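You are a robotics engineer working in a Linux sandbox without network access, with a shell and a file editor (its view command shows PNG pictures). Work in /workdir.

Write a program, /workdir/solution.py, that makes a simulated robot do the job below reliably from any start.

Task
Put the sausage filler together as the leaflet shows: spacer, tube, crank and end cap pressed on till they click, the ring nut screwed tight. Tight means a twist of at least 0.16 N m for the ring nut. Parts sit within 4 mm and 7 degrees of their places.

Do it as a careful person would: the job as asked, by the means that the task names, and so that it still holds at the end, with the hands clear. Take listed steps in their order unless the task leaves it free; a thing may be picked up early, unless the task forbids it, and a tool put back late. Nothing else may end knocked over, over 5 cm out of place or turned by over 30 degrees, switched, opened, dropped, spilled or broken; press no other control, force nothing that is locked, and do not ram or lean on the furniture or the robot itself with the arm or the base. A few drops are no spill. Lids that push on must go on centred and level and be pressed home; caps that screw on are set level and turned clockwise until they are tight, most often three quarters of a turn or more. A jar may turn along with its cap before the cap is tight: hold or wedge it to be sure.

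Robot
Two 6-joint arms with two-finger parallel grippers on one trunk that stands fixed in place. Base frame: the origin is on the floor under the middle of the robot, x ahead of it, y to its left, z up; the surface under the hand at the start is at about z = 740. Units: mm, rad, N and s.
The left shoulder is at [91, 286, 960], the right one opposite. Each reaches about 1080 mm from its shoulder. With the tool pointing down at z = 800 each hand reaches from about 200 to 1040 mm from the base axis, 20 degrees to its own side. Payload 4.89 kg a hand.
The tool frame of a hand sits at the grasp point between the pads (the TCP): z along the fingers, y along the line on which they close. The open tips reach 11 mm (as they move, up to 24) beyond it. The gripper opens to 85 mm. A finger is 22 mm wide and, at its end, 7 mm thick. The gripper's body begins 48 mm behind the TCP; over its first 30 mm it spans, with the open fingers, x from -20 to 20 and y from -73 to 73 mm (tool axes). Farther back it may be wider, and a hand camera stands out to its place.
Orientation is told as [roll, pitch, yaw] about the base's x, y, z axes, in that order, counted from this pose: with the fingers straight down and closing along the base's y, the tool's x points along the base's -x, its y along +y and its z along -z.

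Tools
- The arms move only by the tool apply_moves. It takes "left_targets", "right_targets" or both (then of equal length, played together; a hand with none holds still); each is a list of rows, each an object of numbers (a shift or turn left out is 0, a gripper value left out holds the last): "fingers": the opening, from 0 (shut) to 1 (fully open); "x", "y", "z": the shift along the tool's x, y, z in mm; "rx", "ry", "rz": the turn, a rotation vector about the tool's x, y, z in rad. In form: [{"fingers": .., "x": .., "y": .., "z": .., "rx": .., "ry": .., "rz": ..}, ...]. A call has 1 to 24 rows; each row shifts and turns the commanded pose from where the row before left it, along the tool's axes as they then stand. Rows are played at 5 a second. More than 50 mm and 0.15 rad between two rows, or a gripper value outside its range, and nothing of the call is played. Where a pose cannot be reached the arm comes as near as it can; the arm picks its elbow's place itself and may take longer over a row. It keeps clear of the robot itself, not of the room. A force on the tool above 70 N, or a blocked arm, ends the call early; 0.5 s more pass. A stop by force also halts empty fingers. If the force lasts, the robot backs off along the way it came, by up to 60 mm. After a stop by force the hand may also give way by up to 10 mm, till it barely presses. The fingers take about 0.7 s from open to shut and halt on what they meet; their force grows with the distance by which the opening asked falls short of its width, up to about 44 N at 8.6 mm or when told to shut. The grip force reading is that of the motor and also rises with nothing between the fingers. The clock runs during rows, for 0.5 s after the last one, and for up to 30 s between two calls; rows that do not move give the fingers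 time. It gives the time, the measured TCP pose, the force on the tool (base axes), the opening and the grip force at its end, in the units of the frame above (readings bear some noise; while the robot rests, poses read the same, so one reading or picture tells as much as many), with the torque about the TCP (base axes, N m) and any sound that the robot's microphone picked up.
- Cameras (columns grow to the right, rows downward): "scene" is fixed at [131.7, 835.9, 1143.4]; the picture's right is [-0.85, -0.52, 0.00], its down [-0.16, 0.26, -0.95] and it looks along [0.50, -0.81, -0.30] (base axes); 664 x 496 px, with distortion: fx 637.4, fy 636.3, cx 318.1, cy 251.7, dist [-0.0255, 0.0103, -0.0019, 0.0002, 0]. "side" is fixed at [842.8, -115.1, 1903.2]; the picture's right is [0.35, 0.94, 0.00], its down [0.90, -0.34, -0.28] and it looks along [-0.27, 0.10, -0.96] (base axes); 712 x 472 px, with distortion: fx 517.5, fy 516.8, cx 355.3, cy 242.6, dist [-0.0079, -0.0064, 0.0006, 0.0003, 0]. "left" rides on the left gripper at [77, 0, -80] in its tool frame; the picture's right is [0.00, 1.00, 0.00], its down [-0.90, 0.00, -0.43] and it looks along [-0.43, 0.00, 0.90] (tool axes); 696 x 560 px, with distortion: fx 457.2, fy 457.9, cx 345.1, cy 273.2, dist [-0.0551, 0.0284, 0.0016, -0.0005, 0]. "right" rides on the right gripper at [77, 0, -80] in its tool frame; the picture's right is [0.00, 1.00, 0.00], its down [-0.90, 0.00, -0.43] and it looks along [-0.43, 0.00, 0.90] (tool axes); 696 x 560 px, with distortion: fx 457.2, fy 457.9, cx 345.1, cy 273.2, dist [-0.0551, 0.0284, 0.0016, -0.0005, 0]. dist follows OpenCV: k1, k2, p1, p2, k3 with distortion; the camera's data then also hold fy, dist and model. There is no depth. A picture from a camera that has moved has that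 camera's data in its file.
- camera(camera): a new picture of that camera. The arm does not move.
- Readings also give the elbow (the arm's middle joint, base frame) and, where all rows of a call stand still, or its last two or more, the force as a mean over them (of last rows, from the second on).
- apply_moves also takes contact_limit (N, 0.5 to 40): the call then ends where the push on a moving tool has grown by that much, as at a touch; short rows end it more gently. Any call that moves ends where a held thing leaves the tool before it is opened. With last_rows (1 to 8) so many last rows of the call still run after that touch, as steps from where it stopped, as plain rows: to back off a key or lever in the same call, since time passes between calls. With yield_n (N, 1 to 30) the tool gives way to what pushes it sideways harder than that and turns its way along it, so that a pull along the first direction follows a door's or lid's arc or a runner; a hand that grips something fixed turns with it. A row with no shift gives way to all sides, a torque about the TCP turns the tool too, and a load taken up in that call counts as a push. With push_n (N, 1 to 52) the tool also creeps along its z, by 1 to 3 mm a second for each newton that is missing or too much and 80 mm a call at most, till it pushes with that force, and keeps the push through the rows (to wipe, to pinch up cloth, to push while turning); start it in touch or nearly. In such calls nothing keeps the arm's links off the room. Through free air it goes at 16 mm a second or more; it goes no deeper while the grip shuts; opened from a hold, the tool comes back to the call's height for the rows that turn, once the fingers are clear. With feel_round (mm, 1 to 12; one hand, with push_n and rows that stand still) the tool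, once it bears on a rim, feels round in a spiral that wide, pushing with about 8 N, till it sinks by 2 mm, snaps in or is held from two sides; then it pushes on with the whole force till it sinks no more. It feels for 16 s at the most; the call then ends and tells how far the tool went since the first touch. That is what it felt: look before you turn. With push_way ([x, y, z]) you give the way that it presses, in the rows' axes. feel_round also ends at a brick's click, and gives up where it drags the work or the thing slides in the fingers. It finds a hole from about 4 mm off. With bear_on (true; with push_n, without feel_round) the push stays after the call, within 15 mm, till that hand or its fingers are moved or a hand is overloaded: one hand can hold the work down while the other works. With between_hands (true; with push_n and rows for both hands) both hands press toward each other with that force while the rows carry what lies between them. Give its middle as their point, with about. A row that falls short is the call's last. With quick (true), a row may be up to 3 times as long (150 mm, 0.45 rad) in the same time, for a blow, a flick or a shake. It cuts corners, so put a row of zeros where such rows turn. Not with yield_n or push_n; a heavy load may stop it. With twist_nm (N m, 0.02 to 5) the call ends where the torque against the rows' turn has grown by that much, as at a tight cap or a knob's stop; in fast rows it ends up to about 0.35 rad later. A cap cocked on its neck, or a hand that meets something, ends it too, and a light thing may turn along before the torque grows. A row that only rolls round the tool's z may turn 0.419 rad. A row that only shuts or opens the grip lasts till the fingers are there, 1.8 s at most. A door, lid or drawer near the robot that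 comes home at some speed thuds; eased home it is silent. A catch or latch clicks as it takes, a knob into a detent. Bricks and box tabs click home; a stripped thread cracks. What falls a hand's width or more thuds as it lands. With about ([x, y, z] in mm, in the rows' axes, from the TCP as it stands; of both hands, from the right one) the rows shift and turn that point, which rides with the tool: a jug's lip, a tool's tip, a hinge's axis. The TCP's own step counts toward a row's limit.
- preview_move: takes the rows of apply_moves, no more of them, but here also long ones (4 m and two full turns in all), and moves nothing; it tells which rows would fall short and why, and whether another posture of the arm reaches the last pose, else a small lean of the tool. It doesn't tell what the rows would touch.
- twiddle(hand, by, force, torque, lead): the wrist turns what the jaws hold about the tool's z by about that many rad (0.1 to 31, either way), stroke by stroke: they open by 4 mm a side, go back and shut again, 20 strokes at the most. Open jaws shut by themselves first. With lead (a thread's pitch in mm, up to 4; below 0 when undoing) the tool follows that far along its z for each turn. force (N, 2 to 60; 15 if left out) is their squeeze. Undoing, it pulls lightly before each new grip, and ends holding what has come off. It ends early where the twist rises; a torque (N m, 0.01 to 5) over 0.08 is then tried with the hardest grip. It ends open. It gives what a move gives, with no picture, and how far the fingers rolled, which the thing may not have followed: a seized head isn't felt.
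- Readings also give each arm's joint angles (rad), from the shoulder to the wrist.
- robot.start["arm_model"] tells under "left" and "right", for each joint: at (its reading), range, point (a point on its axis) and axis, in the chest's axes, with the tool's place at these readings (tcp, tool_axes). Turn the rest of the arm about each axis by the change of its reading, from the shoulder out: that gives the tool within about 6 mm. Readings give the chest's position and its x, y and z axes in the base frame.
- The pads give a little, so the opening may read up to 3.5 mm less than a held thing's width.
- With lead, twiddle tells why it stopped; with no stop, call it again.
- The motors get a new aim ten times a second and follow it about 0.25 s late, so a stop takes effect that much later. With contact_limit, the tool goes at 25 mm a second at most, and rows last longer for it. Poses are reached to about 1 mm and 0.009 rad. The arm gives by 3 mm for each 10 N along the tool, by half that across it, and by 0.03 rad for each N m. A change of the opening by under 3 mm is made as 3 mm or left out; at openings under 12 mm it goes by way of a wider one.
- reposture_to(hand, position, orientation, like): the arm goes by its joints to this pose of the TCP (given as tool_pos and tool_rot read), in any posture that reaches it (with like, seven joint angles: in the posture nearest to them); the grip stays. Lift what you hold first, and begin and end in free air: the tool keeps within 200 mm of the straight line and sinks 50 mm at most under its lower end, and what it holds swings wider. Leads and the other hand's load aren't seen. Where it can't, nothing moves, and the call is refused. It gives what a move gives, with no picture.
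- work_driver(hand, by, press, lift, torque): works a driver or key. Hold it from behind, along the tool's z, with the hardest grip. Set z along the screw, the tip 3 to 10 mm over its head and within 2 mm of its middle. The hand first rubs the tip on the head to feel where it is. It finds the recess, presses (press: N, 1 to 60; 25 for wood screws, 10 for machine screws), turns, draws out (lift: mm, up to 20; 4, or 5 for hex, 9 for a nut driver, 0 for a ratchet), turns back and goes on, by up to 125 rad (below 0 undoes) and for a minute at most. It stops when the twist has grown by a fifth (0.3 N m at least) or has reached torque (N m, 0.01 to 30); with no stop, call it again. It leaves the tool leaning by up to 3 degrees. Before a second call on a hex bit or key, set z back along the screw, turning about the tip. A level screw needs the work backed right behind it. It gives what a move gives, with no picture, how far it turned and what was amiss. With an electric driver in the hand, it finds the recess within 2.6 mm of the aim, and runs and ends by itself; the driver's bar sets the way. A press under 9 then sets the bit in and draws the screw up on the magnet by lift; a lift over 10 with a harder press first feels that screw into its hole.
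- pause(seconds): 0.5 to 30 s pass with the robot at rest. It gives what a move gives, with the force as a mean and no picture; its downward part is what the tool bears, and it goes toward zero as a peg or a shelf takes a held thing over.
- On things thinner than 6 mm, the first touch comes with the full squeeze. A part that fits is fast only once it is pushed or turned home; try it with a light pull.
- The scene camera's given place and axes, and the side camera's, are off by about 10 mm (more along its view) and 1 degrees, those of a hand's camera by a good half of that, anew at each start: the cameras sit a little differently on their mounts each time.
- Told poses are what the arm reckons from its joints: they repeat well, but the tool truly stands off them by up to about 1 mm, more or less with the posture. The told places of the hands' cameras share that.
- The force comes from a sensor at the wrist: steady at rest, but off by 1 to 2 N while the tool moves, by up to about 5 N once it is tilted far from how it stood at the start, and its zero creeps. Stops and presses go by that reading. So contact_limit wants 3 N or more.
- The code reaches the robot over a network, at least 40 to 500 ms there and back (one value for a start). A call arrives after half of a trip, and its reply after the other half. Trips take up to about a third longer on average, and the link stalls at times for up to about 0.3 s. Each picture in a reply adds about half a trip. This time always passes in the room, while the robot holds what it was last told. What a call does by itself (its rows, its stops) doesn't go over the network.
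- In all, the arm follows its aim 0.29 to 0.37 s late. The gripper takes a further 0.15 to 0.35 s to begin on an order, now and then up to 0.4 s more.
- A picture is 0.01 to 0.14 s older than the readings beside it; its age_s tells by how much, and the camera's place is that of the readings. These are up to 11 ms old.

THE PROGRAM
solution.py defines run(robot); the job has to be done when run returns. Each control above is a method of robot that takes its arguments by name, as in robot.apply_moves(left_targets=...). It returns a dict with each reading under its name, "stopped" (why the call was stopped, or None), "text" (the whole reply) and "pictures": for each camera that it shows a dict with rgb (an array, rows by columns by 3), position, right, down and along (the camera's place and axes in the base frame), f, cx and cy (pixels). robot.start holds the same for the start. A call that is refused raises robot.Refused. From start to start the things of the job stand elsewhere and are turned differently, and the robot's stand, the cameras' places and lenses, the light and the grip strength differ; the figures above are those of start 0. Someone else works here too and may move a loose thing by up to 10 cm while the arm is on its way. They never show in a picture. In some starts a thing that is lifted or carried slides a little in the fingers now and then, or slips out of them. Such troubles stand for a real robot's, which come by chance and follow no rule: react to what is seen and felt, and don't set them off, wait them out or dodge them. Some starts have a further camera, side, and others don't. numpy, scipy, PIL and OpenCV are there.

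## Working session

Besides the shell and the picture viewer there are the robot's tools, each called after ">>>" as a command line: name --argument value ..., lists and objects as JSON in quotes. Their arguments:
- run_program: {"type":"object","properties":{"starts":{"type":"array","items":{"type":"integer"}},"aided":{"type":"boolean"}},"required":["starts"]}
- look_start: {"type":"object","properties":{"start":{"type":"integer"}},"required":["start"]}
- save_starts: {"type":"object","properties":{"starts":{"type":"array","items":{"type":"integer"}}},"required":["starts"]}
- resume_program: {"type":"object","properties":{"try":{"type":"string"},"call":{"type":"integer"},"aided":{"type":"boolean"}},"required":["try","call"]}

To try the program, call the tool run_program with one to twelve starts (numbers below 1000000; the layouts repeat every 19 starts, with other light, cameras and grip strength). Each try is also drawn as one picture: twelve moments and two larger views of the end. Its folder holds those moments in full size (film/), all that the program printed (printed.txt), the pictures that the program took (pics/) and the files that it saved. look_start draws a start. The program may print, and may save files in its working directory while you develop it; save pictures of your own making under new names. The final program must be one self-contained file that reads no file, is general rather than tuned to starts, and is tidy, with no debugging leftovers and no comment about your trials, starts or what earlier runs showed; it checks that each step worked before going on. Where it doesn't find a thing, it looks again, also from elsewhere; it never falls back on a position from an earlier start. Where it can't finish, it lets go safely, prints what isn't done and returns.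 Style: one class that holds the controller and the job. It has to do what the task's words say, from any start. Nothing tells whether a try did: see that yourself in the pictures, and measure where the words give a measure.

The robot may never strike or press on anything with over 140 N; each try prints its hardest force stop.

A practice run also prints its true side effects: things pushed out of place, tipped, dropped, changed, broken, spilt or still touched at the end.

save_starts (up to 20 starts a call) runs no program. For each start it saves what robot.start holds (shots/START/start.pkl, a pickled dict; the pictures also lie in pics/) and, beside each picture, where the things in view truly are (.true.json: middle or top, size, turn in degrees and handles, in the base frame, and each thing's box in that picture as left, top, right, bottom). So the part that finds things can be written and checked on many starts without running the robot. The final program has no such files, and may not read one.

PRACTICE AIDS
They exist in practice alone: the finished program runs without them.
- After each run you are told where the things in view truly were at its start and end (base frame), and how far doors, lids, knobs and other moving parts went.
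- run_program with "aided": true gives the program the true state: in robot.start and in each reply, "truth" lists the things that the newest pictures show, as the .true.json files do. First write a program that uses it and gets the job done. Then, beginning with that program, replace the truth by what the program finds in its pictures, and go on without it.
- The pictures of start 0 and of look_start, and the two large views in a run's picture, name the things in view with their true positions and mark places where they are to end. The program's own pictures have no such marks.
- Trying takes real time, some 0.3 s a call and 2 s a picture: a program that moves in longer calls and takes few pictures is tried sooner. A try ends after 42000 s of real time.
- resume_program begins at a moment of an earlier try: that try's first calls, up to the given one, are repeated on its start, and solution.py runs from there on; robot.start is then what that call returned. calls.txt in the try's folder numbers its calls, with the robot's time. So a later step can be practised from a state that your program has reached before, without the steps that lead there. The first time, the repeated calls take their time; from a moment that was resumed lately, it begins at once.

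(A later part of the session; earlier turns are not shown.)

```bash
cd /workdir; sed -n 1,420p src/d_job.py
```

```text
# ---------------------------------------------------------------- the job

OTHER = {"left": "right", "right": "left"}
STILL = [np.zeros(6)] * 3
SEEN = 0.45    # the share of a thing's edges that must show for it to count as seen
NUDGES = ((0, 0), (1.3, 0), (-1.3, 0), (0, 1.3), (0, -1.3), (1.8, 1.8), (-1.8, 1.8), (-1.8, -1.8), (1.8, -1.8))


class Trouble(Exception):
    """Something went wrong that may be mended by looking and trying again."""


class FillerJob:
    def __init__(self, robot):
        self.robot = robot
        self.reply = robot.start
        self.places = {"table": shift(z=TABLE), "unseen": shift(z=TABLE), "leaflet": shift(830, 0, TABLE)}
        self.loads = {}                             # what each hand carries; such a part has no place
        self.fitted = []                            # the parts that are on the filler
        self.astray = set()                         # the parts that have to be searched for again
        self.clicked = False
        self.surveys = 0
        self.zero = dict.fromkeys(SIDES, np.zeros(3))
        self.mounts = dict.fromkeys(SIDES, SAME)    # where each hand camera is, seen from where it is told to be
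        self.lenses = {hand: make_view(robot.start["pictures"][hand], SAME, []) for hand in SIDES}
        self.aims = {hand: self.lenses[hand].told @ inv(CAMERA) for hand in SIDES}
        self.bias = {hand: self.aims[hand][:3, 3] - robot.start[hand + "_tool_pos"] for hand in SIDES}

    # ------------------------------------------------------------ moving

    def tool(self, hand):
        axes = Rotation.from_euler("xyz", self.reply[hand + "_tool_rot"]).as_matrix()
        return pose(self.reply[hand + "_tool_pos"] + self.bias[hand], axes) @ DOWN

    def width(self, hand):
        return self.reply[hand + "_gripper_width"]

    def force(self, hand):
        """The force on a hand since it was last zeroed."""
        return np.array(self.reply.get(hand + "_mean force") or self.reply[hand + "_wrist_force"]) - self.zero[hand]

    def play(self, steps, opening=None, **options):
        """Plays a list of steps for each hand, and keeps track of where the hands are told to be."""
        rows = {hand + "_targets": [dict(zip(("x", "y", "z", "rx", "ry", "rz"), map(float, step)))
                                    for step in steps[hand]] for hand in steps}
        for hand in steps if opening is not None else ():
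            rows[hand + "_targets"][0]["fingers"] = min(opening / 85, 1.0)
        self.reply = self.robot.apply_moves(**rows, **options)
        self.clicked |= any(sound in str(self.reply.get("heard")) for sound in ("snap", "click"))
        for hand in steps:
            for step in steps[hand]:
                self.aims[hand] = self.aims[hand] @ twist(step)
            miss = untwist(inv(self.aims[hand]) @ self.tool(hand))
            lost = self.reply["stopped"] or "push_n" in options or length(miss[:3]) > 2 or length(miss[3:]) > 0.02
            self.aims[hand] = self.aims[hand] @ twist(miss * (1.0 if lost else 0.3))
        for hand, load in list(self.loads.items()):
            if self.width(hand) < 0.4 * load.grip.width:
                del self.loads[hand]
                self.astray.add(load.name)
                raise Trouble(f"the {load.name} has slipped out of the fingers")
        return self.reply["stopped"]

    def fingers(self, hand, opening):
        self.play({hand: STILL[:1]}, opening)

    def move(self, hand, waypoints, opening=None, stride=45.0, swing=0.14, then=(), **options):
        """Goes through the waypoints in straight lines. Tells whether a limit among the options ended the move."""
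        poses = [self.aims[hand], *along_path(self.aims[hand], waypoints, stride, swing)]
        steps = [untwist(inv(a) @ b) for a, b in zip(poses, poses[1:])] + list(then)
        for first in range(len(steps) % -24, len(steps), 24):
            stopped = self.play({hand: steps[max(first, 0):first + 24]}, None if first > 0 else opening, **options)
            if stopped and "left the tool" in stopped:
                self.play({hand: STILL})
                here = min(range(len(poses)), key=lambda i: length(untwist(inv(poses[i]) @ self.tool(hand))))
                return self.move(hand, poses[here + 1:] or poses[-1:], None, stride, swing, then, **options)
            if stopped and not options:
                raise Trouble(f"the {hand} arm was stopped ({stopped})")
            if stopped:
                return True
        return False

    def settle(self, hand, goal):
        """Goes gently to a pose, and takes the force there as zero."""
        self.move(hand, [goal], stride=15, then=STILL)
        self.zero[hand] = self.zero[hand] + self.force(hand)

    def feel(self, hand, step, stride=2.0, force=6):
        """Shifts the hand slowly by a step, or till it touches something. Tells whether it did."""
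        return self.move(hand, [shift(*step) @ self.aims[hand]], stride=stride, contact_limit=force)

    def back_off(self, hand, step):
        self.move(hand, [shift(*step) @ self.tool(hand)], stride=15)

    def bear(self, pushes):
        """Shifts the hands' aims by as much as their arms give, so that each pushes with the force asked of it."""
        steps = {}
        for hand, push in pushes.items():
            lacking = (push + self.force(hand)) @ self.tool(hand)[:3, :3]
            steps[hand] = [np.r_[GIVE * lacking / 3, 0, 0, 0]] * 3 + STILL
        self.play(steps)
        self.aims.update({hand: self.tool(hand) for hand in pushes})

    def relax(self, *hands):
        for _ in range(4):
            if max(length(self.force(hand)) for hand in hands) < 3:
                break
            self.bear(dict.fromkeys(hands, np.zeros(3)))

    # ------------------------------------------------------------ keeping clear

    def things(self, *skip):
        return [(THINGS[name], T) for name, T in self.places.items() if name not in skip]

    def balls(self, hand, poses, opening, load=None):
        """Balls that fill the hand, its load and its wrist at each pose, and the arm's margins there."""
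        own = hand_balls(opening)
        if load:
            cloud = moved(load.pose, PARTS[load.name].cloud[::3])
            own = np.vstack([own, np.c_[cloud, np.ones(len(cloud))]])
        margins, wrist = posture(hand, poses)
        return np.concatenate([[np.c_[moved(T, own[:, :3]), own[:, 3]] for T in poses], wrist], 1), margins

    def strain(self, hand, poses, opening, skip=(), load=None, room=1.5, slack=0.0):
        """For each tool pose, how cramped it is for the arm and the hand; infinite where it can't be taken."""
        balls, margins = self.balls(hand, poses, opening, load)
        flat = balls.reshape(-1, 4)
        gaps = np.full(len(flat), 70.0)
        other = OTHER[hand]
        for ball in self.balls(other, [self.tool(other)], self.width(other))[0][0]:
            if ball[3] > 5:
                gaps = np.minimum(gaps, length(flat[:, :3] - ball[:3]) - ball[3] - flat[:, 3] - 3)
        for thing, T in self.things(*skip):
            local = moved(inv(T), flat[:, :3])
            near = length(local - thing.middle) - flat[:, 3] < thing.radius + 70
            for solid in thing.bulk:
                gaps[near] = np.minimum(gaps[near], distance_to(solid, local[near]) - flat[near, 3])
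        gaps = gaps.reshape(len(poses), -1)
        cost = np.exp(-margins).sum(1) + 0.3 * np.exp(-gaps / (room + 0.2 * balls[..., 3])).sum(1)
        return np.where((margins.min(1) > -0.2 * slack) & (gaps.min(1) > -slack), cost, np.inf)

    def route(self, hand, goal, opening):
        """The waypoints of the least cramped way to a pose, or None."""
        start, routes = self.tool(hand), []
        for top in np.arange(min(start[2, 3], goal[2, 3], 1120), 1130, 40):
            up, over = (shift(z=max(top - T[2, 3], 0)) @ T for T in (start, goal))
            middle = (up[:3, 3] + over[:3, 3]) / 2
            for via in ([], [shift(*middle) @ DOWN], [shift(min(middle[0], 580), *middle[1:]) @ DOWN]):
                waypoints = [up, *via, over, goal]
                poses = along_path(start, waypoints, 25, 0.2)
                cost = self.strain(hand, poses, opening, load=self.loads.get(hand), room=5, slack=1.5)
                routes.append((np.sum(cost + 0.3), waypoints))
        cost, waypoints = min(routes, key=lambda route: route[0])
        return waypoints if cost < np.inf else None

    def travel(self, hand, goal, opening=None):
        waypoints = self.route(hand, goal, max(self.width(hand), opening or 0))
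        if waypoints is None:
            raise Trouble(f"the {hand} hand has no free way")
        self.move(hand, waypoints, opening)

    def park(self, hand):
        goal = shift(500, 400 * SIDES[hand], 1020) @ DOWN
        if length(untwist(inv(goal) @ self.tool(hand))) < 3:
            return
        if self.route(hand, goal, self.width(hand)) is None:
            self.feel(hand, 50 * unit(EZ - self.tool(hand)[:3, 2]), 4.5, 15)
        self.travel(hand, goal)

    # ------------------------------------------------------------ looking

    def look(self, hand):
        picture = self.robot.camera(camera=hand)["pictures"][hand]
        screens = [(hand_shape(self.width(side)), self.tool(side)) for side in SIDES]
        return make_view(picture, self.mounts[hand], screens)

    def survey(self, hand):
        """Pictures of the hand's side of the table; no two surveys in a row are taken from the same places."""
        self.surveys += 1
        aside = np.array([(0, 0, 0), (-40, 50, -30), (10, -50, -20)])[(self.surveys - 1) // 2 % 3]
        self.park(OTHER[hand])
        views = []
        for x, y in ((520, 450), (770, 450), (650, 310), (770, 170), (520, 170)):
            self.travel(hand, shift(*(aside + (x, y * SIDES[hand], 1090))) @ DOWN, None if hand in self.loads else 85)
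            views.append(self.look(hand))
        return views

    def floor(self, place):
        """The height of the table or the tray under a place."""
        return TABLE + TRAY_FLOOR * any(np.all(np.abs(moved(inv(self.places[name]), place)[:2]) < (163, 133))
                                        for name in TRAYS if name in self.places)

    def cradle(self, name):
        tray, place = CRADLED[name]
        return self.places[tray] @ place

    def crowded(self, name, T):
        """Whether a thing at pose T would run into any other."""
        cloud = moved(T, THINGS[name].cloud)
        return any(distance_to(solid, moved(inv(at), cloud)).min() < -0.5 for other, at in self.things(name, *ROOM)
                   for solid in other.bulk if length(at[:3, 3] - T[:3, 3]) < 300)

    def rested(self, name, T):
        """The pose T, made exact if the thing is plainly on one of its rests."""
        thing = THINGS[name]
        middle, roll = moved(T, thing.middle), SAME if thing.period else turn(EZ, -heading(T[2]))
        rest = min((rest @ roll for rest in thing.rests), key=lambda rest: angle(rest[2, :3], T[2, :3]))
        floor = TABLE if name in TRAYS else self.floor(middle)
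        if name in CRADLED and length(moved(self.cradle(name), thing.middle) - middle) < 10:
            rest, floor = shift(*-moved(self.cradle(name), thing.middle)[:2]) @ self.cradle(name) @ roll, 0
        exact = shift(*middle[:2], floor) @ turn(EZ, heading((T @ inv(rest))[:, 0])) @ rest
        near = angle(rest[2, :3], T[2, :3]) < 6 and length(moved(exact, thing.middle) - middle) < 5
        return exact if name in TRAYS or near and not (floor and self.crowded(name, exact)) else T

    def fit_on_table(self, name, guess, views, spread):
        """Fits a thing to those three of the views that show it best."""
        thing, screens = THINGS[name], self.things(name, *ROOM)
        middle = moved(guess, thing.middle)
        views = sorted(views, key=lambda view: len(edges(thing, guess, view, screens, 6.0)[0])
                       / length(view.eye[:3, 3] - middle))[-3:]
        found = fit(thing, guess, views, shift(*middle), spread, screens)
        return changed(found, pose=self.rested(name, found.pose))

    def spot(self, name, views, corners, rests):
        """The poses between two corners of the table at which the views may show a thing, the likeliest first."""
        thing = THINGS[name]
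        known = self.things(name, *ROOM, *(self.fitted if name in self.fitted else ()))
        chart = make_chart(views, *np.sort(corners, 0), known)
        tries = sorted((each for rest in rests for each in search(chart, thing, rest)), key=lambda each: -each[1])
        middles = np.array([moved(T, thing.middle) for T, _ in tries])
        worth = [score - 0.02 * np.sum(length(middles[:i] - middles[i]) < 30) for i, (_, score) in enumerate(tries)]
        spread, fits = (4, 4, 4, 1, 1, 2) if thing.radius > 100 else (3, 3, 2.5, 4, 4, 5), []
        for i in np.argsort(worth)[::-1][:3 + len(rests)][:18]:
            if worth[i] > max(worth) - 0.1 or len(rests) > 3:
                rise = 0 if name in TRAYS else self.floor(middles[i]) - TABLE
                fits.append(self.fit_on_table(name, shift(z=rise) @ tries[i][0], views, spread))
        return sorted(fits, key=lambda found: -found.share)

    def half(self, hand, name):
        """Two corners of the hand's side of the table."""
        near, far = (480, 1040) if name in TRAYS else self.bench()[0] + np.array([-195, 200])
        return (near, -160 * SIDES[hand]), (far, 680 * SIDES[hand])

    def find_laid_out(self, name, hand, views):
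        """The pose of a thing that lies as it was laid out, or None."""
        if name in CRADLED:
            found = self.fit_on_table(name, self.cradle(name), views, (2, 2, 0.5, 0.5, 0.5, 2))
        else:
            found = self.spot(name, views, self.half(hand, name), THINGS[name].laid_out)[0]
        return found.pose if found.share > SEEN - 0.1 * (name in CRADLED) else None

    def find_tumbled(self, name, hand, views):
        """The pose of a part that may lie in any way, or None. The likeliest places get a close look."""
        def likelihood(found):
            as_laid_out = any(abs(rest[2, 2] - found.pose[2, 2]) < 0.1 for rest in part.laid_out)
            return found.share + 0.03 * as_laid_out

        part, tried, fits = PARTS[name], [], []
        for tray in (tray for tray in TRAYS if TRAYS[tray].hand == hand):
            self.places[tray] = self.fit_on_table(tray, self.places[tray], views, (4, 4, 1, 0.3, 0.3, 1.5)).pose
        roughs = self.spot(name, views, self.half(hand, name), tumbles(part, 45 if part.period else 22.5))
        if name in CRADLED:
            roughs.append(self.fit_on_table(name, self.cradle(name), views, (3, 3, 1, 2, 2, 2)))
        for rough in sorted(roughs, key=likelihood, reverse=True):
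            middle = moved(rough.pose, part.middle)
            if len(tried) == 3 or rough.share < 0.3 or any(found.share > SEEN + 0.15 for found in fits):
                break
            if all(length(middle - other) > 30 for other in tried):
                tried.append(middle)
                close = self.imagine(name, rough.pose, lambda: self.look_round(hand, middle, 4, 0.85))
                if len(close) > 1:
                    fits += self.spot(name, close, middle[:2] + [(-35, -35), (35, 35)], tumbles(part, 15))
                    fits.append(self.fit_on_table(name, rough.pose, close, (3, 3, 3, 4, 4, 4)))
        return max((found for found in fits if found.share > SEEN), key=likelihood, default=Data(pose=None)).pose

    def find(self, name, known=None):
        """Finds a thing in the known surveys, or else in new ones."""
        first = THINGS[name].hand or "left"
        for hand in (first, first, OTHER[first])[:3 if name in PARTS else 2]:
            views = known[hand] if known else self.survey(hand)
            for view in views:
                view.eye = view.told @ self.mounts[hand]
            T = (self.find_laid_out if known or name in (*TRAYS, "stand") else self.find_tumbled)(name, hand, views)
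            known = None
            if T is not None:
                break
        else:
            raise Trouble(f"the {name} is nowhere to be seen")
        if name in self.fitted:
            before = self.places[name]
            self.shift_filler(T @ turn(EZ, 180 * (T[:, 0] @ before[:, 0] < 0)) @ inv(before))
        else:
            self.places[name] = T
        self.astray.discard(name)

    def bench(self):
        """The point on the table midway between the trays."""
        return np.mean([self.places[name][:3, 3] for name in TRAYS], 0)

    def look_round(self, hand, point, count, scale=1.0):
        """Up to so many pictures of a point from different sides."""
        views = []
        for bearing, dip, distance in ((0, 60, 270), (60, 50, 260), (100, 70, 240), (0, 85, 230), (-60, 50, 260),
                                       (-100, 70, 240), (25, 42, 300), (-25, 72, 330), (45, 65, 260), (-45, 40, 280)):
            eye = shift(*point) @ turn(EZ, bearing) @ turn(EY, dip) @ frame(EX, EZ) @ shift(z=-scale * distance)
            goal = eye @ inv(CAMERA)
            waypoints = len(views) < count and self.strain(hand, [goal], 85)[0] < 5 and self.route(hand, goal, 85)
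            if waypoints:
                self.move(hand, waypoints, 85)
                views.append(self.look(hand))
        return views

    def calibrate(self, hand):
        """Finds how the hand's camera sits on its mount, and where the stand is and which way its label faces."""
        self.park(OTHER[hand])
        stand, views = PARTS["stand"], self.look_round(hand, (*self.places["stand"][:2, 3], TABLE + 50), 6)
        mount, T, agreeing = find_mount(stand, self.places["stand"], views, self.mounts[hand])
        if agreeing < max(3, len(views) - 1):
            self.astray.add("stand")
            raise Trouble(f"the {hand} camera can't make out the stand")
        self.mounts[hand] = mount
        self.places["stand"] = max((T, T @ turn(EZ, 180)), key=lambda T: lettering(stand, T, LABEL, views))

    def take_stock(self):
        views = {hand: self.survey(hand) for hand in SIDES}
        for name in (*TRAYS, "stand"):
            self.find(name, views)
        self.places["leaflet"] = shift(max(self.places[name][0, 3] for name in TRAYS) + 205, 0, TABLE)
        for hand in ("right", "left"):
            self.calibrate(hand)
        for name in (*TRAYS, *CRADLED, "hopper", "spacer", "ring nut", "thrust collar", "end cap", "pusher", "tube",
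                     "crank"):
            self.find(name, views)
        del self.places["unseen"]

    def peek(self, hand, like, name, point, aside=False):
        """Takes a close picture of a point of a part, with the tool turned like the given pose or well aside of it."""
        swings = [(axis, degrees) for axis in (EX, EY, EX + EY, EX - EY) for degrees in (-50, -35, 35, 50)]
        load, opening = self.loads.get(hand), self.width(hand) if hand in self.loads else 85
        around = moved(self.places[name], PARTS[name].cloud)
        around = around[np.argsort(length(around - point))[:150:3]]
        screens = self.things(name, *ROOM)
        goals, costs = [], []
        for (axis, degrees), distance in itertools.product(swings if aside else [(EX, 0)], (180, 220, 270)):
            eye = pose(point, (like @ CAMERA)[:3, :3]) @ turn(axis, degrees) @ shift(z=-distance)
            goals.append(eye @ inv(CAMERA))
            blockers = [(PARTS[load.name], goals[-1] @ load.pose)] if load else []
            seen = in_sight(changed(self.lenses[hand], eye=eye), around, screens + blockers).mean()
            costs.append(3 * (1 - seen) + distance / 200 - abs(degrees) / 40 + 2 * max(eye[2, 2] + 0.5, 0))
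        costs = costs + self.strain(hand, goals, opening, load=load, room=6)
        for i in np.argsort(costs)[:3]:
            waypoints = costs[i] < np.inf and self.route(hand, goals[i], opening)
            if waypoints:
                self.move(hand, waypoints, None if load else 85)
                return [self.look(hand)]
        return []

    def sight_part(self, name, views):
        """Fits a part that lies about to close views of it."""
        found = self.fit_on_table(name, self.places[name], views, (3, 3, 1.5, 3, 3, 4))
        if found.least < SEEN - 0.1 or found.share < SEEN:
            self.astray.add(name)
            raise Trouble(f"the {name} is not where it was")
        self.places[name] = found.pose

    def shift_filler(self, change):
        for name in self.fitted:
            self.places[name] = change @ self.places[name]

    def sight_filler(self, views, base):
        """Fits the stand, or the barrel with what is fast on it, and moves all fitted parts along with it."""
        names = [name for name in self.fitted if name == base or base == "barrel" and PARTS[name].clicks]
        before = self.places[base]
        thing = joined([(PARTS[name], inv(before) @ self.places[name]) for name in names])
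        found = fit(thing, before, views, before, (3, 3, 1, 0.5, 0.5, 2), self.things(*names, *ROOM))
        if found.share < SEEN:
            self.astray.add("stand")
            raise Trouble(f"the {base} is not where it was")
        self.shift_filler(found.pose @ inv(before))

    def sight_load(self, hand, views):
        """Finds how the part sits in the fingers. From then on it hides from the views what is behind it."""
        load, tool = self.loads[hand], views[-1].told @ inv(CAMERA)
        part = PARTS[load.name]
        pivot = pose(moved(tool @ load.pose, load.grip.point), tool[:3, :3])
        rolls = range(-15, 16, 5) if load.name == "crank" else (0,)
        found = max((fit(part, tool @ load.pose @ turn(EZ, roll), views[-1:], pivot, (1, 0.7, 1, 1.5, 3, 1.5))
                     for roll in rolls), key=lambda result: result.share)
        for sag in (0, -12, 12, -24, 24) if found.share < SEEN + 0.15 else ():
            guess = pivot @ turn(EY, sag) @ inv(pivot) @ tool @ load.pose
            slid = fit(part, guess, views[-1:], pivot, (4, 0.7, 4, 2, 6, 2))
            found = slid if slid.share > found.share + 0.05 else found
        if found.share < SEEN - 0.1:
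            raise Trouble(f"the {load.name} has shifted in the fingers")
        load.pose = inv(tool) @ found.pose
        for view in views:
            view.screens.append((part, view.told @ inv(CAMERA) @ load.pose))

    # ------------------------------------------------------------ taking and leaving

    def grip_strains(self, hand, name, T, grips):
        """How cramped each of the grips is for a part at pose T, on the way in and as the fingers shut."""
        costs = np.full(len(grips), np.inf)
        downward = [i for i, g in enumerate(grips) if T[2] @ g.tool[:, 2] < -0.3]
        for width, opening in {(grips[i].width, grips[i].opening) for i in downward}:
            some = [i for i in downward if (grips[i].width, grips[i].opening) == (width, opening)]
            poses = [T @ grips[i].tool @ shift(z=-back) for back in (0, 20, 70) for i in some]
            costs[some] = self.imagine(name, T, lambda: self.strain(hand, poses, opening)).reshape(3, -1).sum(0)
            costs[some] += 0.2 * self.strain(hand, poses[:len(some)], width, [name], slack=1)
        return costs

    def take(self, hand, name, chosen):
        """Looks at a part from two sides on the way to it, grips it and lifts it."""
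        T = self.places[name]
        views = self.peek(hand, T @ chosen.tool, name, moved(T, PARTS[name].middle), aside=True)
        if views:
            self.sight_part(name, views)
        self.travel(hand, self.places[name] @ chosen.tool @ shift(z=-50), 85)
        self.sight_part(name, [*views, self.look(hand)])
        goal = self.places[name] @ chosen.tool
        self.move(hand, [goal @ shift(z=-40)], chosen.opening, then=STILL)
```

```bash
cd /workdir; sed -n 420,805p src/d_job.py
```

```text
        self.move(hand, [goal @ shift(z=-40)], chosen.opening, then=STILL)
        touched = self.move(hand, [goal], stride=4.5, contact_limit=7)
        if not touched:
            self.fingers(hand, 0)
        if touched or abs(self.width(hand) - chosen.width) > min(4.5, 0.7 * chosen.width):
            self.fingers(hand, chosen.opening)
            self.move(hand, [goal @ shift(z=-50)], stride=15)
            self.astray.add(name)
            raise Trouble(f"the fingers did not get round the {name}")
        self.loads[hand] = Data(name=name, grip=chosen, pose=inv(chosen.tool), home=self.places.pop(name), offers=0)
        self.move(hand, [shift(z=12 if name == "stand" else 45) @ goal], stride=12)

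    def release(self, hand):
        load = self.loads.pop(hand)
        self.places[load.name] = self.tool(hand) @ load.pose
        self.fingers(hand, load.grip.opening)
        self.move(hand, [self.tool(hand) @ shift(z=-45)], stride=20)

    def set_down(self, hand, T):
        """Carries the load to a pose on the table or a tray, and leaves it there."""
        name, goal = self.loads[hand].name, T @ inv(self.loads[hand].pose)
        height = 12 if name == "stand" else 35
        self.travel(hand, shift(z=height) @ goal)
        self.settle(hand, shift(z=height) @ goal)
        if not self.feel(hand, (6 - height) * EZ, 4.5):
            self.feel(hand, -13 * EZ, 1.5, 4)
        self.release(hand)
        self.places[name] = T

    def put_back(self, which=lambda load: True):
        """Puts what the hands still hold back where they took it."""
        for hand, load in list(self.loads.items()):
            if which(load):
                self.set_down(hand, load.home)

    def free_spots(self, name):
        """A few places on and beside a part's tray that are far from all other things."""
        centre = next(self.places[tray][:2, 3] for tray in TRAYS if TRAYS[tray].hand == PARTS[name].hand)
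        grid = centre + np.stack(np.meshgrid(np.arange(-130, 131, 20), np.arange(-200, 201, 20), indexing="ij"), -1)
        taken = np.vstack([moved(T, thing.cloud)[:, :2] for thing, T in self.things(name, *ROOM)])
        room = np.minimum(cKDTree(taken).query(grid)[0], 100) - 0.05 * length(grid - (650, centre[1]))
        return [grid[i, j] for i, j in peaks(room, 5, 2)]

    def fetch_strains(self, name, T):
        part = PARTS[name]
        costs = self.grip_strains(part.hand, name, T, part.grips)
        return costs + self.grip_strains(part.hand, name, self.seat(name), part.grips) if part.period else costs

    def awkwardness(self, name, T):
        """How much it takes to get a part from pose T into one of its grips; some 200 for each time it is laid anew."""
        part = PARTS[name]
        cost = self.fetch_strains(name, T).min()
        if cost == np.inf:
            detours = [200 * (1 + handle.rank) for handle in part.handles]
            cost = np.min(self.grip_strains(part.hand, name, T, part.handles) + detours)
        return min(cost, 2000)

    def imagine(self, name, T, cost):
        """What the cost would be if a part were at another pose."""
        places, self.places = self.places, {**self.places, name: T}
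        try:
            return cost()
        finally:
            self.places = places

    def layings(self, hand, name, hindrance):
        """The ways for a hand to lay a part down on a free spot: each a cost, a handle and the part's new pose."""
        part, kinds = PARTS[name], {}
        now = self.grip_strains(hand, name, self.places[name], part.handles)
        for i in np.argsort(now)[:np.sum(now < np.inf)]:
            kinds.setdefault(part.handles[i].level.tobytes(), (now[i], part.handles[i]))
        levelled = [changed(handle, tool=handle.level) for _, handle in kinds.values()]
        for spot, rest, yaw in itertools.product(self.free_spots(name), part.rests, range(0, 360, 30)):
            T = shift(*spot, self.floor((*spot, 0))) @ turn(EZ, yaw) @ rest
            costs = self.grip_strains(hand, name, shift(z=1) @ T, levelled)
            if np.any(costs < np.inf) and not self.crowded(name, shift(z=1) @ T):
                later = self.awkwardness(name, T) + self.imagine(name, T, hindrance)
                for cost, (first, handle) in zip(costs, kinds.values()):
                    yield first + cost + later, handle, T @ handle.level @ inv(handle.tool)

    def lay_anew(self, name, hindrance=lambda: 0):
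        """Lays a part down where it hinders little, if possible so that it can then be taken as it must."""
        for hand in (PARTS[name].hand, OTHER[PARTS[name].hand]):
            self.park(OTHER[hand])
            cost, handle, T = min(self.layings(hand, name, hindrance), key=lambda way: way[0], default=(np.inf, 0, 0))
            if cost < np.inf:
                self.take(hand, name, handle)
                self.set_down(hand, T)
                return
        raise Trouble(f"there is no way to take the {name}")

    def make_room(self, cost, keep=None):
        """If a move is very costly only for a loose part in its way, lays that part aside. Tells whether it did."""
        now = min(cost(), 2000)
        loose = [name for name in PARTS if name in self.places and name not in (*self.fitted, *CRADLED, keep)]
        costs = {name: self.imagine(name, SAME, cost) for name in loose if now > 200}
        if not costs or min(costs.values()) > now - 150:
            return False
        self.lay_anew(min(costs, key=costs.get), cost)
        return True

    def fetch(self, name):
        part = PARTS[name]
        for _ in range(5):
            self.park(OTHER[part.hand])
            costs = self.fetch_strains(name, self.places[name])
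            if costs.min() < np.inf:
                return self.take(part.hand, name, part.grips[np.argmin(costs)])
            if not self.make_room(lambda: self.awkwardness(name, self.places[name]), name):
                self.lay_anew(name)
        raise Trouble(f"the {name} can't be taken as it has to be")

    # ------------------------------------------------------------ putting on

    def seat(self, name):
        if name in ("barrel", "lock pin"):
            return self.places["stand"] @ ON_STAND @ PARTS[name].seat
        return self.places["barrel"] @ PARTS[name].seat

    def way(self, name):
        return -self.seat(name)[:3, 2]

    def gap(self, name):
        """How far a part is from its seat."""
        hand = PARTS[name].hand
        T = self.places[name] if name in self.places else self.tool(hand) @ self.loads[hand].pose
        return (inv(self.seat(name)) @ T)[2, 3]

    def offer(self, name):
        """Brings the held part in line with its seat, a little short of it."""
        part = PARTS[name]
        hand, load = part.hand, self.loads[part.hand]

        def tool_at(gap, roll):
            return self.seat(name) @ turn(EZ, roll) @ shift(z=gap) @ inv(load.pose)

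        load.offers += 1
        rolls = (0,) if part.period else range(0, 360, 10)
        costs = sum(self.strain(hand, [tool_at(gap, roll) for roll in rolls], load.grip.width, slack=2)
                    for gap in (part.stop + 3, part.entry + 30))
        roll = rolls[np.argmin(costs)]
        base = "stand" if name in ("barrel", "lock pin") else "barrel"
        mouth = moved(self.seat(name), (0, 0, part.entry if name == "auger" else min(part.entry, 25)))
        views = [view for aside in (True, False) for view in self.peek(hand, tool_at(0, roll), base, mouth, aside)]
        if not views:
            raise Trouble(f"the {hand} hand has no free way to the {base}")
        self.sight_load(hand, views)
        self.sight_filler(views, base)
        self.travel(hand, tool_at(part.entry + 20, roll))
        self.settle(hand, tool_at(part.entry + 5, roll))

    def slide(self, name):
        """Slides the held part on with a light push, and feels round for the opening wherever it catches."""
        part, way, caught = PARTS[name], self.way(name), np.inf
        while True:
            self.feel(part.hand, (self.gap(name) - (part.stop or -4)) * way)
            gap = self.gap(name)
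            if gap < part.stop + (9 if name == "ring nut" else 3.5):
                return
            if gap < caught - 2:
                self.relax(part.hand)
                caught, centre, nudges = gap, self.tool(part.hand), list(NUDGES)
            if not nudges:
                self.back_off(part.hand, (gap - part.entry - 20) * way)
                raise Trouble(f"the {name} does not go on")
            self.move(part.hand, [shift(*(self.seat(name)[:3, :3] @ (*nudges.pop(0), 2.5))) @ centre], stride=2)

    def touch(self, hand, name, depth):
        """Pushes lightly on the face of a part with the fingertips, till it stands firm. Tells how far it went."""
        pads, T = PARTS[name].shoves, self.places[name]
        way = T[:3, :3] @ pads[0].way

        def tool_at(pad, far):
            return shift(*(far * way)) @ T @ pad.tool

        costs = sum(self.strain(hand, [tool_at(pad, far) for pad in pads], pads[0].width, [name], slack=2)
                    for far in (-12, depth))
        pad = pads[np.argmin(costs)]
        self.travel(hand, tool_at(pad, -15) @ shift(z=-40))
        self.fingers(hand, pad.width)
        self.move(hand, [tool_at(pad, -15)])
        self.settle(hand, tool_at(pad, -6))
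        for _ in range(6):
            if not self.move(hand, [tool_at(pad, depth + 8)], stride=2, contact_limit=6):
                self.back_off(hand, -(depth + 25) * way)
                raise Trouble(f"the {name} is not there to be pushed")
            went = (self.tool(hand) - tool_at(pad, 0))[:3, 3] @ way
            if went > depth - 3 or length(self.force(hand)) > 10:
                break
        return went

    def shove(self, name):
        """Pushes a part that is some way in as far as it goes easily."""
        self.places[name] = self.seat(name) @ shift(z=self.gap(name))
        self.places[name] = self.places[name] @ shift(z=-self.touch(PARTS[name].hand, name, self.gap(name)))

    def squeeze(self, name):
        """Presses a part on harder and harder till it clicks, while the other hand backs the filler."""
        hand, way = PARTS[name].hand, self.way(name)
        self.touch(OTHER[hand], "barrel", 0)
        for push in (14, 22, 30, 37, 44, 50, 55, 58, 58):
            if not self.clicked:
                self.bear({hand: push * way, OTHER[hand]: -0.85 * push * way})
        self.relax(*SIDES)
        self.back_off(OTHER[hand], 25 * way)

    def astride(self, x, z):
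        """The tool pose with the shut fingers upright, their tips z above the barrel's axis and from x backward."""
        return self.places["barrel"] @ frame(-EZ, EY, (x + 11, 0, z + tip_reach(0)))

    def draw_auger(self):
        """Pinches the auger's tip and draws it back as far as it goes. Tells where the face of the crank's hub is."""
        self.travel("left", self.astride(84, 70))
        self.fingers("left", 13)
        self.settle("left", self.astride(84, -6))
        self.feel("left", 20 * self.way("crank"), 1.5, 5)
        face = (inv(self.places["barrel"]) @ self.tool("left"))[0, 3] - 11
        self.settle("left", self.astride(face + 1.5, -6))
        self.fingers("left", 0)
        self.feel("left", -6 * self.way("crank"), 1, 5)
        self.fingers("left", 16)
        self.move("left", [self.astride(face + 5.5, 16)], stride=10)
        return face

    def hold_auger(self, x, radius):
        """Bears down on the auger or on what sits on it, so that friction holds it. Tells how far its axis sinks."""
        self.fingers("left", 0)
        self.settle("left", self.astride(x, radius + 11))
        self.feel("left", -18 * EZ, 1.5)
        self.play({"left": STILL}, push_n=50, bear_on=True)
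        return (self.astride(x, radius) - self.tool("left"))[2, 3]

    def press_held(self, way):
        """Pushes with the right hand till it clicks, then takes both hands off the filler. The strokes grow harder,
        and each is short, because the held auger creeps under a lasting push."""
        start = shift(*(-4 * way)) @ self.tool("right")
        step = np.r_[way @ start[:3, :3], 0, 0, 0]
        for limit, beyond in ((16, 0), (24, 0), (32, 0), (40, 0), (40, 4)):
            if not self.clicked:
                self.move("right", [start], then=3 * STILL)
                stroke = [2 * step] * (5 + limit // 4) + [beyond * step, -10 * step, -10 * step]
                self.play({"right": stroke}, contact_limit=limit, last_rows=3)
        self.back_off("right", -70 * way)
        self.relax("left")
        self.back_off("left", 60 * EZ)

    def press_crank(self):
        """The crank clicks onto the auger, which has play along its axis and has to be held at its rear stop."""
        def behind(x, z):
            at = self.places["barrel"] @ shift(z=z) @ at_rear(x)
            return grip(20, 0, 17, CORNER, at=at)[0].tool @ turn(EZ, 180)

        self.make_room(lambda: self.strain("right", [behind(x, -6.5) for x in (150, 110, 76)], 17, self.fitted).sum())
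        self.park("right")
        low = -2.5 - self.hold_auger(self.draw_auger() + 5.5, 3)
        self.travel("right", behind(150, low))
        self.fingers("right", 17)
        self.settle("right", behind(100, low))
        self.feel("right", 34 * self.way("crank"), 1.5, 5)
        self.press_held(self.way("crank"))

    def press_cap(self):
        """The push on the cap would drive the auger out of the crank's catch, unless the auger is held."""
        self.park("right")
        self.travel("left", self.astride(49, 80))
        sunk = self.hold_auger(49, 12)
        self.places["end cap"] = shift(z=-1.6 * sunk) @ self.seat("end cap") @ shift(z=sunk)
        self.touch("right", "end cap", 0)
        self.press_held(self.way("end cap"))

    def screw(self):
        """Turns the nut clockwise, stroke by stroke, till it stands a twist of half a newton metre."""
        hand, seat = "left", self.seat("ring nut")
        load, gap = self.loads[hand], self.gap("ring nut")
        top = heading(seat[2, :2]) - heading(-inv(load.pose)[:3, 2])

        def tool_at(roll, deeper=0.0):
            return seat @ turn(EZ, top + roll) @ shift(z=gap - deeper) @ inv(load.pose)

        def rolled():
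            return (heading((inv(seat) @ self.tool(hand) @ load.pose)[:, 0]) - top + 180) % 360 - 180

        def resistance():
            lever = (self.tool(hand) - seat)[:3, 3] / 1000
            return (self.reply["left_torque"] + np.cross(lever, self.force(hand))) @ seat[:3, 2]

        stiff, idle = False, 0.0
        for _ in range(16):
            first = rolled()
            for roll in first - np.arange(2, 28, 2) if stiff else ():
                self.move(hand, [tool_at(roll)], then=STILL)
                if resistance() - idle > 0.5:
                    self.move(hand, [tool_at(roll + 6)], then=STILL)
                    return
            for last in (20, -20, -60):
                stroke = [tool_at(roll, 1 + PITCH * (first - roll) / 360) for roll in np.arange(rolled() - 4, last - 2, -4)]
                stiff = bool(stroke) and self.move(hand, stroke, twist_nm=0.5)
                if stiff:
                    break
            gap = max(gap - PITCH * (first - rolled()) / 360, 0)
            self.fingers(hand, load.grip.opening)
            self.move(hand, [tool_at(roll) for roll in np.linspace(rolled(), 60, 17)], then=STILL)
            idle = resistance()
            self.fingers(hand, 0)
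        raise Trouble("the ring nut does not get tight")

    # ------------------------------------------------------------ the steps

    def set_stand(self):
        """Turns the stand to face the robot, and brings it where both arms can work at it."""
        ys = [self.places[name][1, 3] for name in TRAYS]
        goal = shift(max(self.bench()[0] - 85, 660), np.clip(0, ys[1] + 250, ys[0] - 250), TABLE) @ turn(EZ, -90)
        grips = PARTS["stand"].grips
        costs = {hand: sum(self.grip_strains(hand, "stand", T, grips) for T in (self.places["stand"], goal))
                 for hand in SIDES}
        hand = min(SIDES, key=lambda side: costs[side].min())
        if costs[hand].min() == np.inf:
            raise Trouble("there is no way to take the stand")
        self.park(OTHER[hand])
        self.take(hand, "stand", grips[np.argmin(costs[hand])])
        self.set_down(hand, goal)
        for side in (hand, OTHER[hand]):
            self.calibrate(side)
        self.fitted.append("stand")

    def put_on(self, name):
        part = PARTS[name]
        if name not in self.fitted:
            self.park(OTHER[part.hand])
            if part.hand not in self.loads:
                self.fetch(name)
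            self.clicked = False
            self.offer(name)
            self.slide(name)
            try:
                if name == "tube":
                    self.squeeze(name)
                if name == "ring nut":
                    self.screw()
            finally:
                if part.hand in self.loads:
                    self.release(part.hand)
                    self.fitted.append(name)
        if name == "crank" and not self.clicked:
            self.press_crank()
        elif name == "end cap" and not self.clicked:
            self.press_cap()
        elif part.stop or part.clicks and not self.clicked:
            self.shove(name)
            if part.clicks:
                self.squeeze(name)
            self.back_off(part.hand, -25 * self.way(name))
        if part.clicks and not self.clicked:
            raise Trouble(f"the {name} has not clicked")
        if part.stop and self.gap(name) > 3:
            raise Trouble(f"the {name} is not quite in")
        self.places[name] = self.seat(name)

    def persist(self, step, *arguments):
        """Tries a step up to six times, and searches anew for what has gone astray. Tells whether it worked."""
        for _ in range(6):
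            try:
                self.put_back(lambda load: load.offers == 0 or load.offers > 1 and load.name not in CRADLED)
                for name in [name for name in PARTS if name in self.astray]:
                    self.find(name)
                step(*arguments)
                return True
            except (Trouble, self.robot.Refused) as trouble:
                print(f"Trouble: {trouble}.")
        return False

    def run(self):
        names = list(PARTS)
        done = self.persist(self.take_stock) and self.persist(self.set_stand)
        while done and len(names) > 1:
            names.pop(0)
            done = self.persist(self.put_on, names[0])
        self.astray.clear()
        self.persist(self.put_back)
        for hand in SIDES:
            self.persist(self.park, hand)
        print("The filler is put together." if done else f"Not done: {', '.join(names)}.")


def run(robot):
    FillerJob(robot).run()
```

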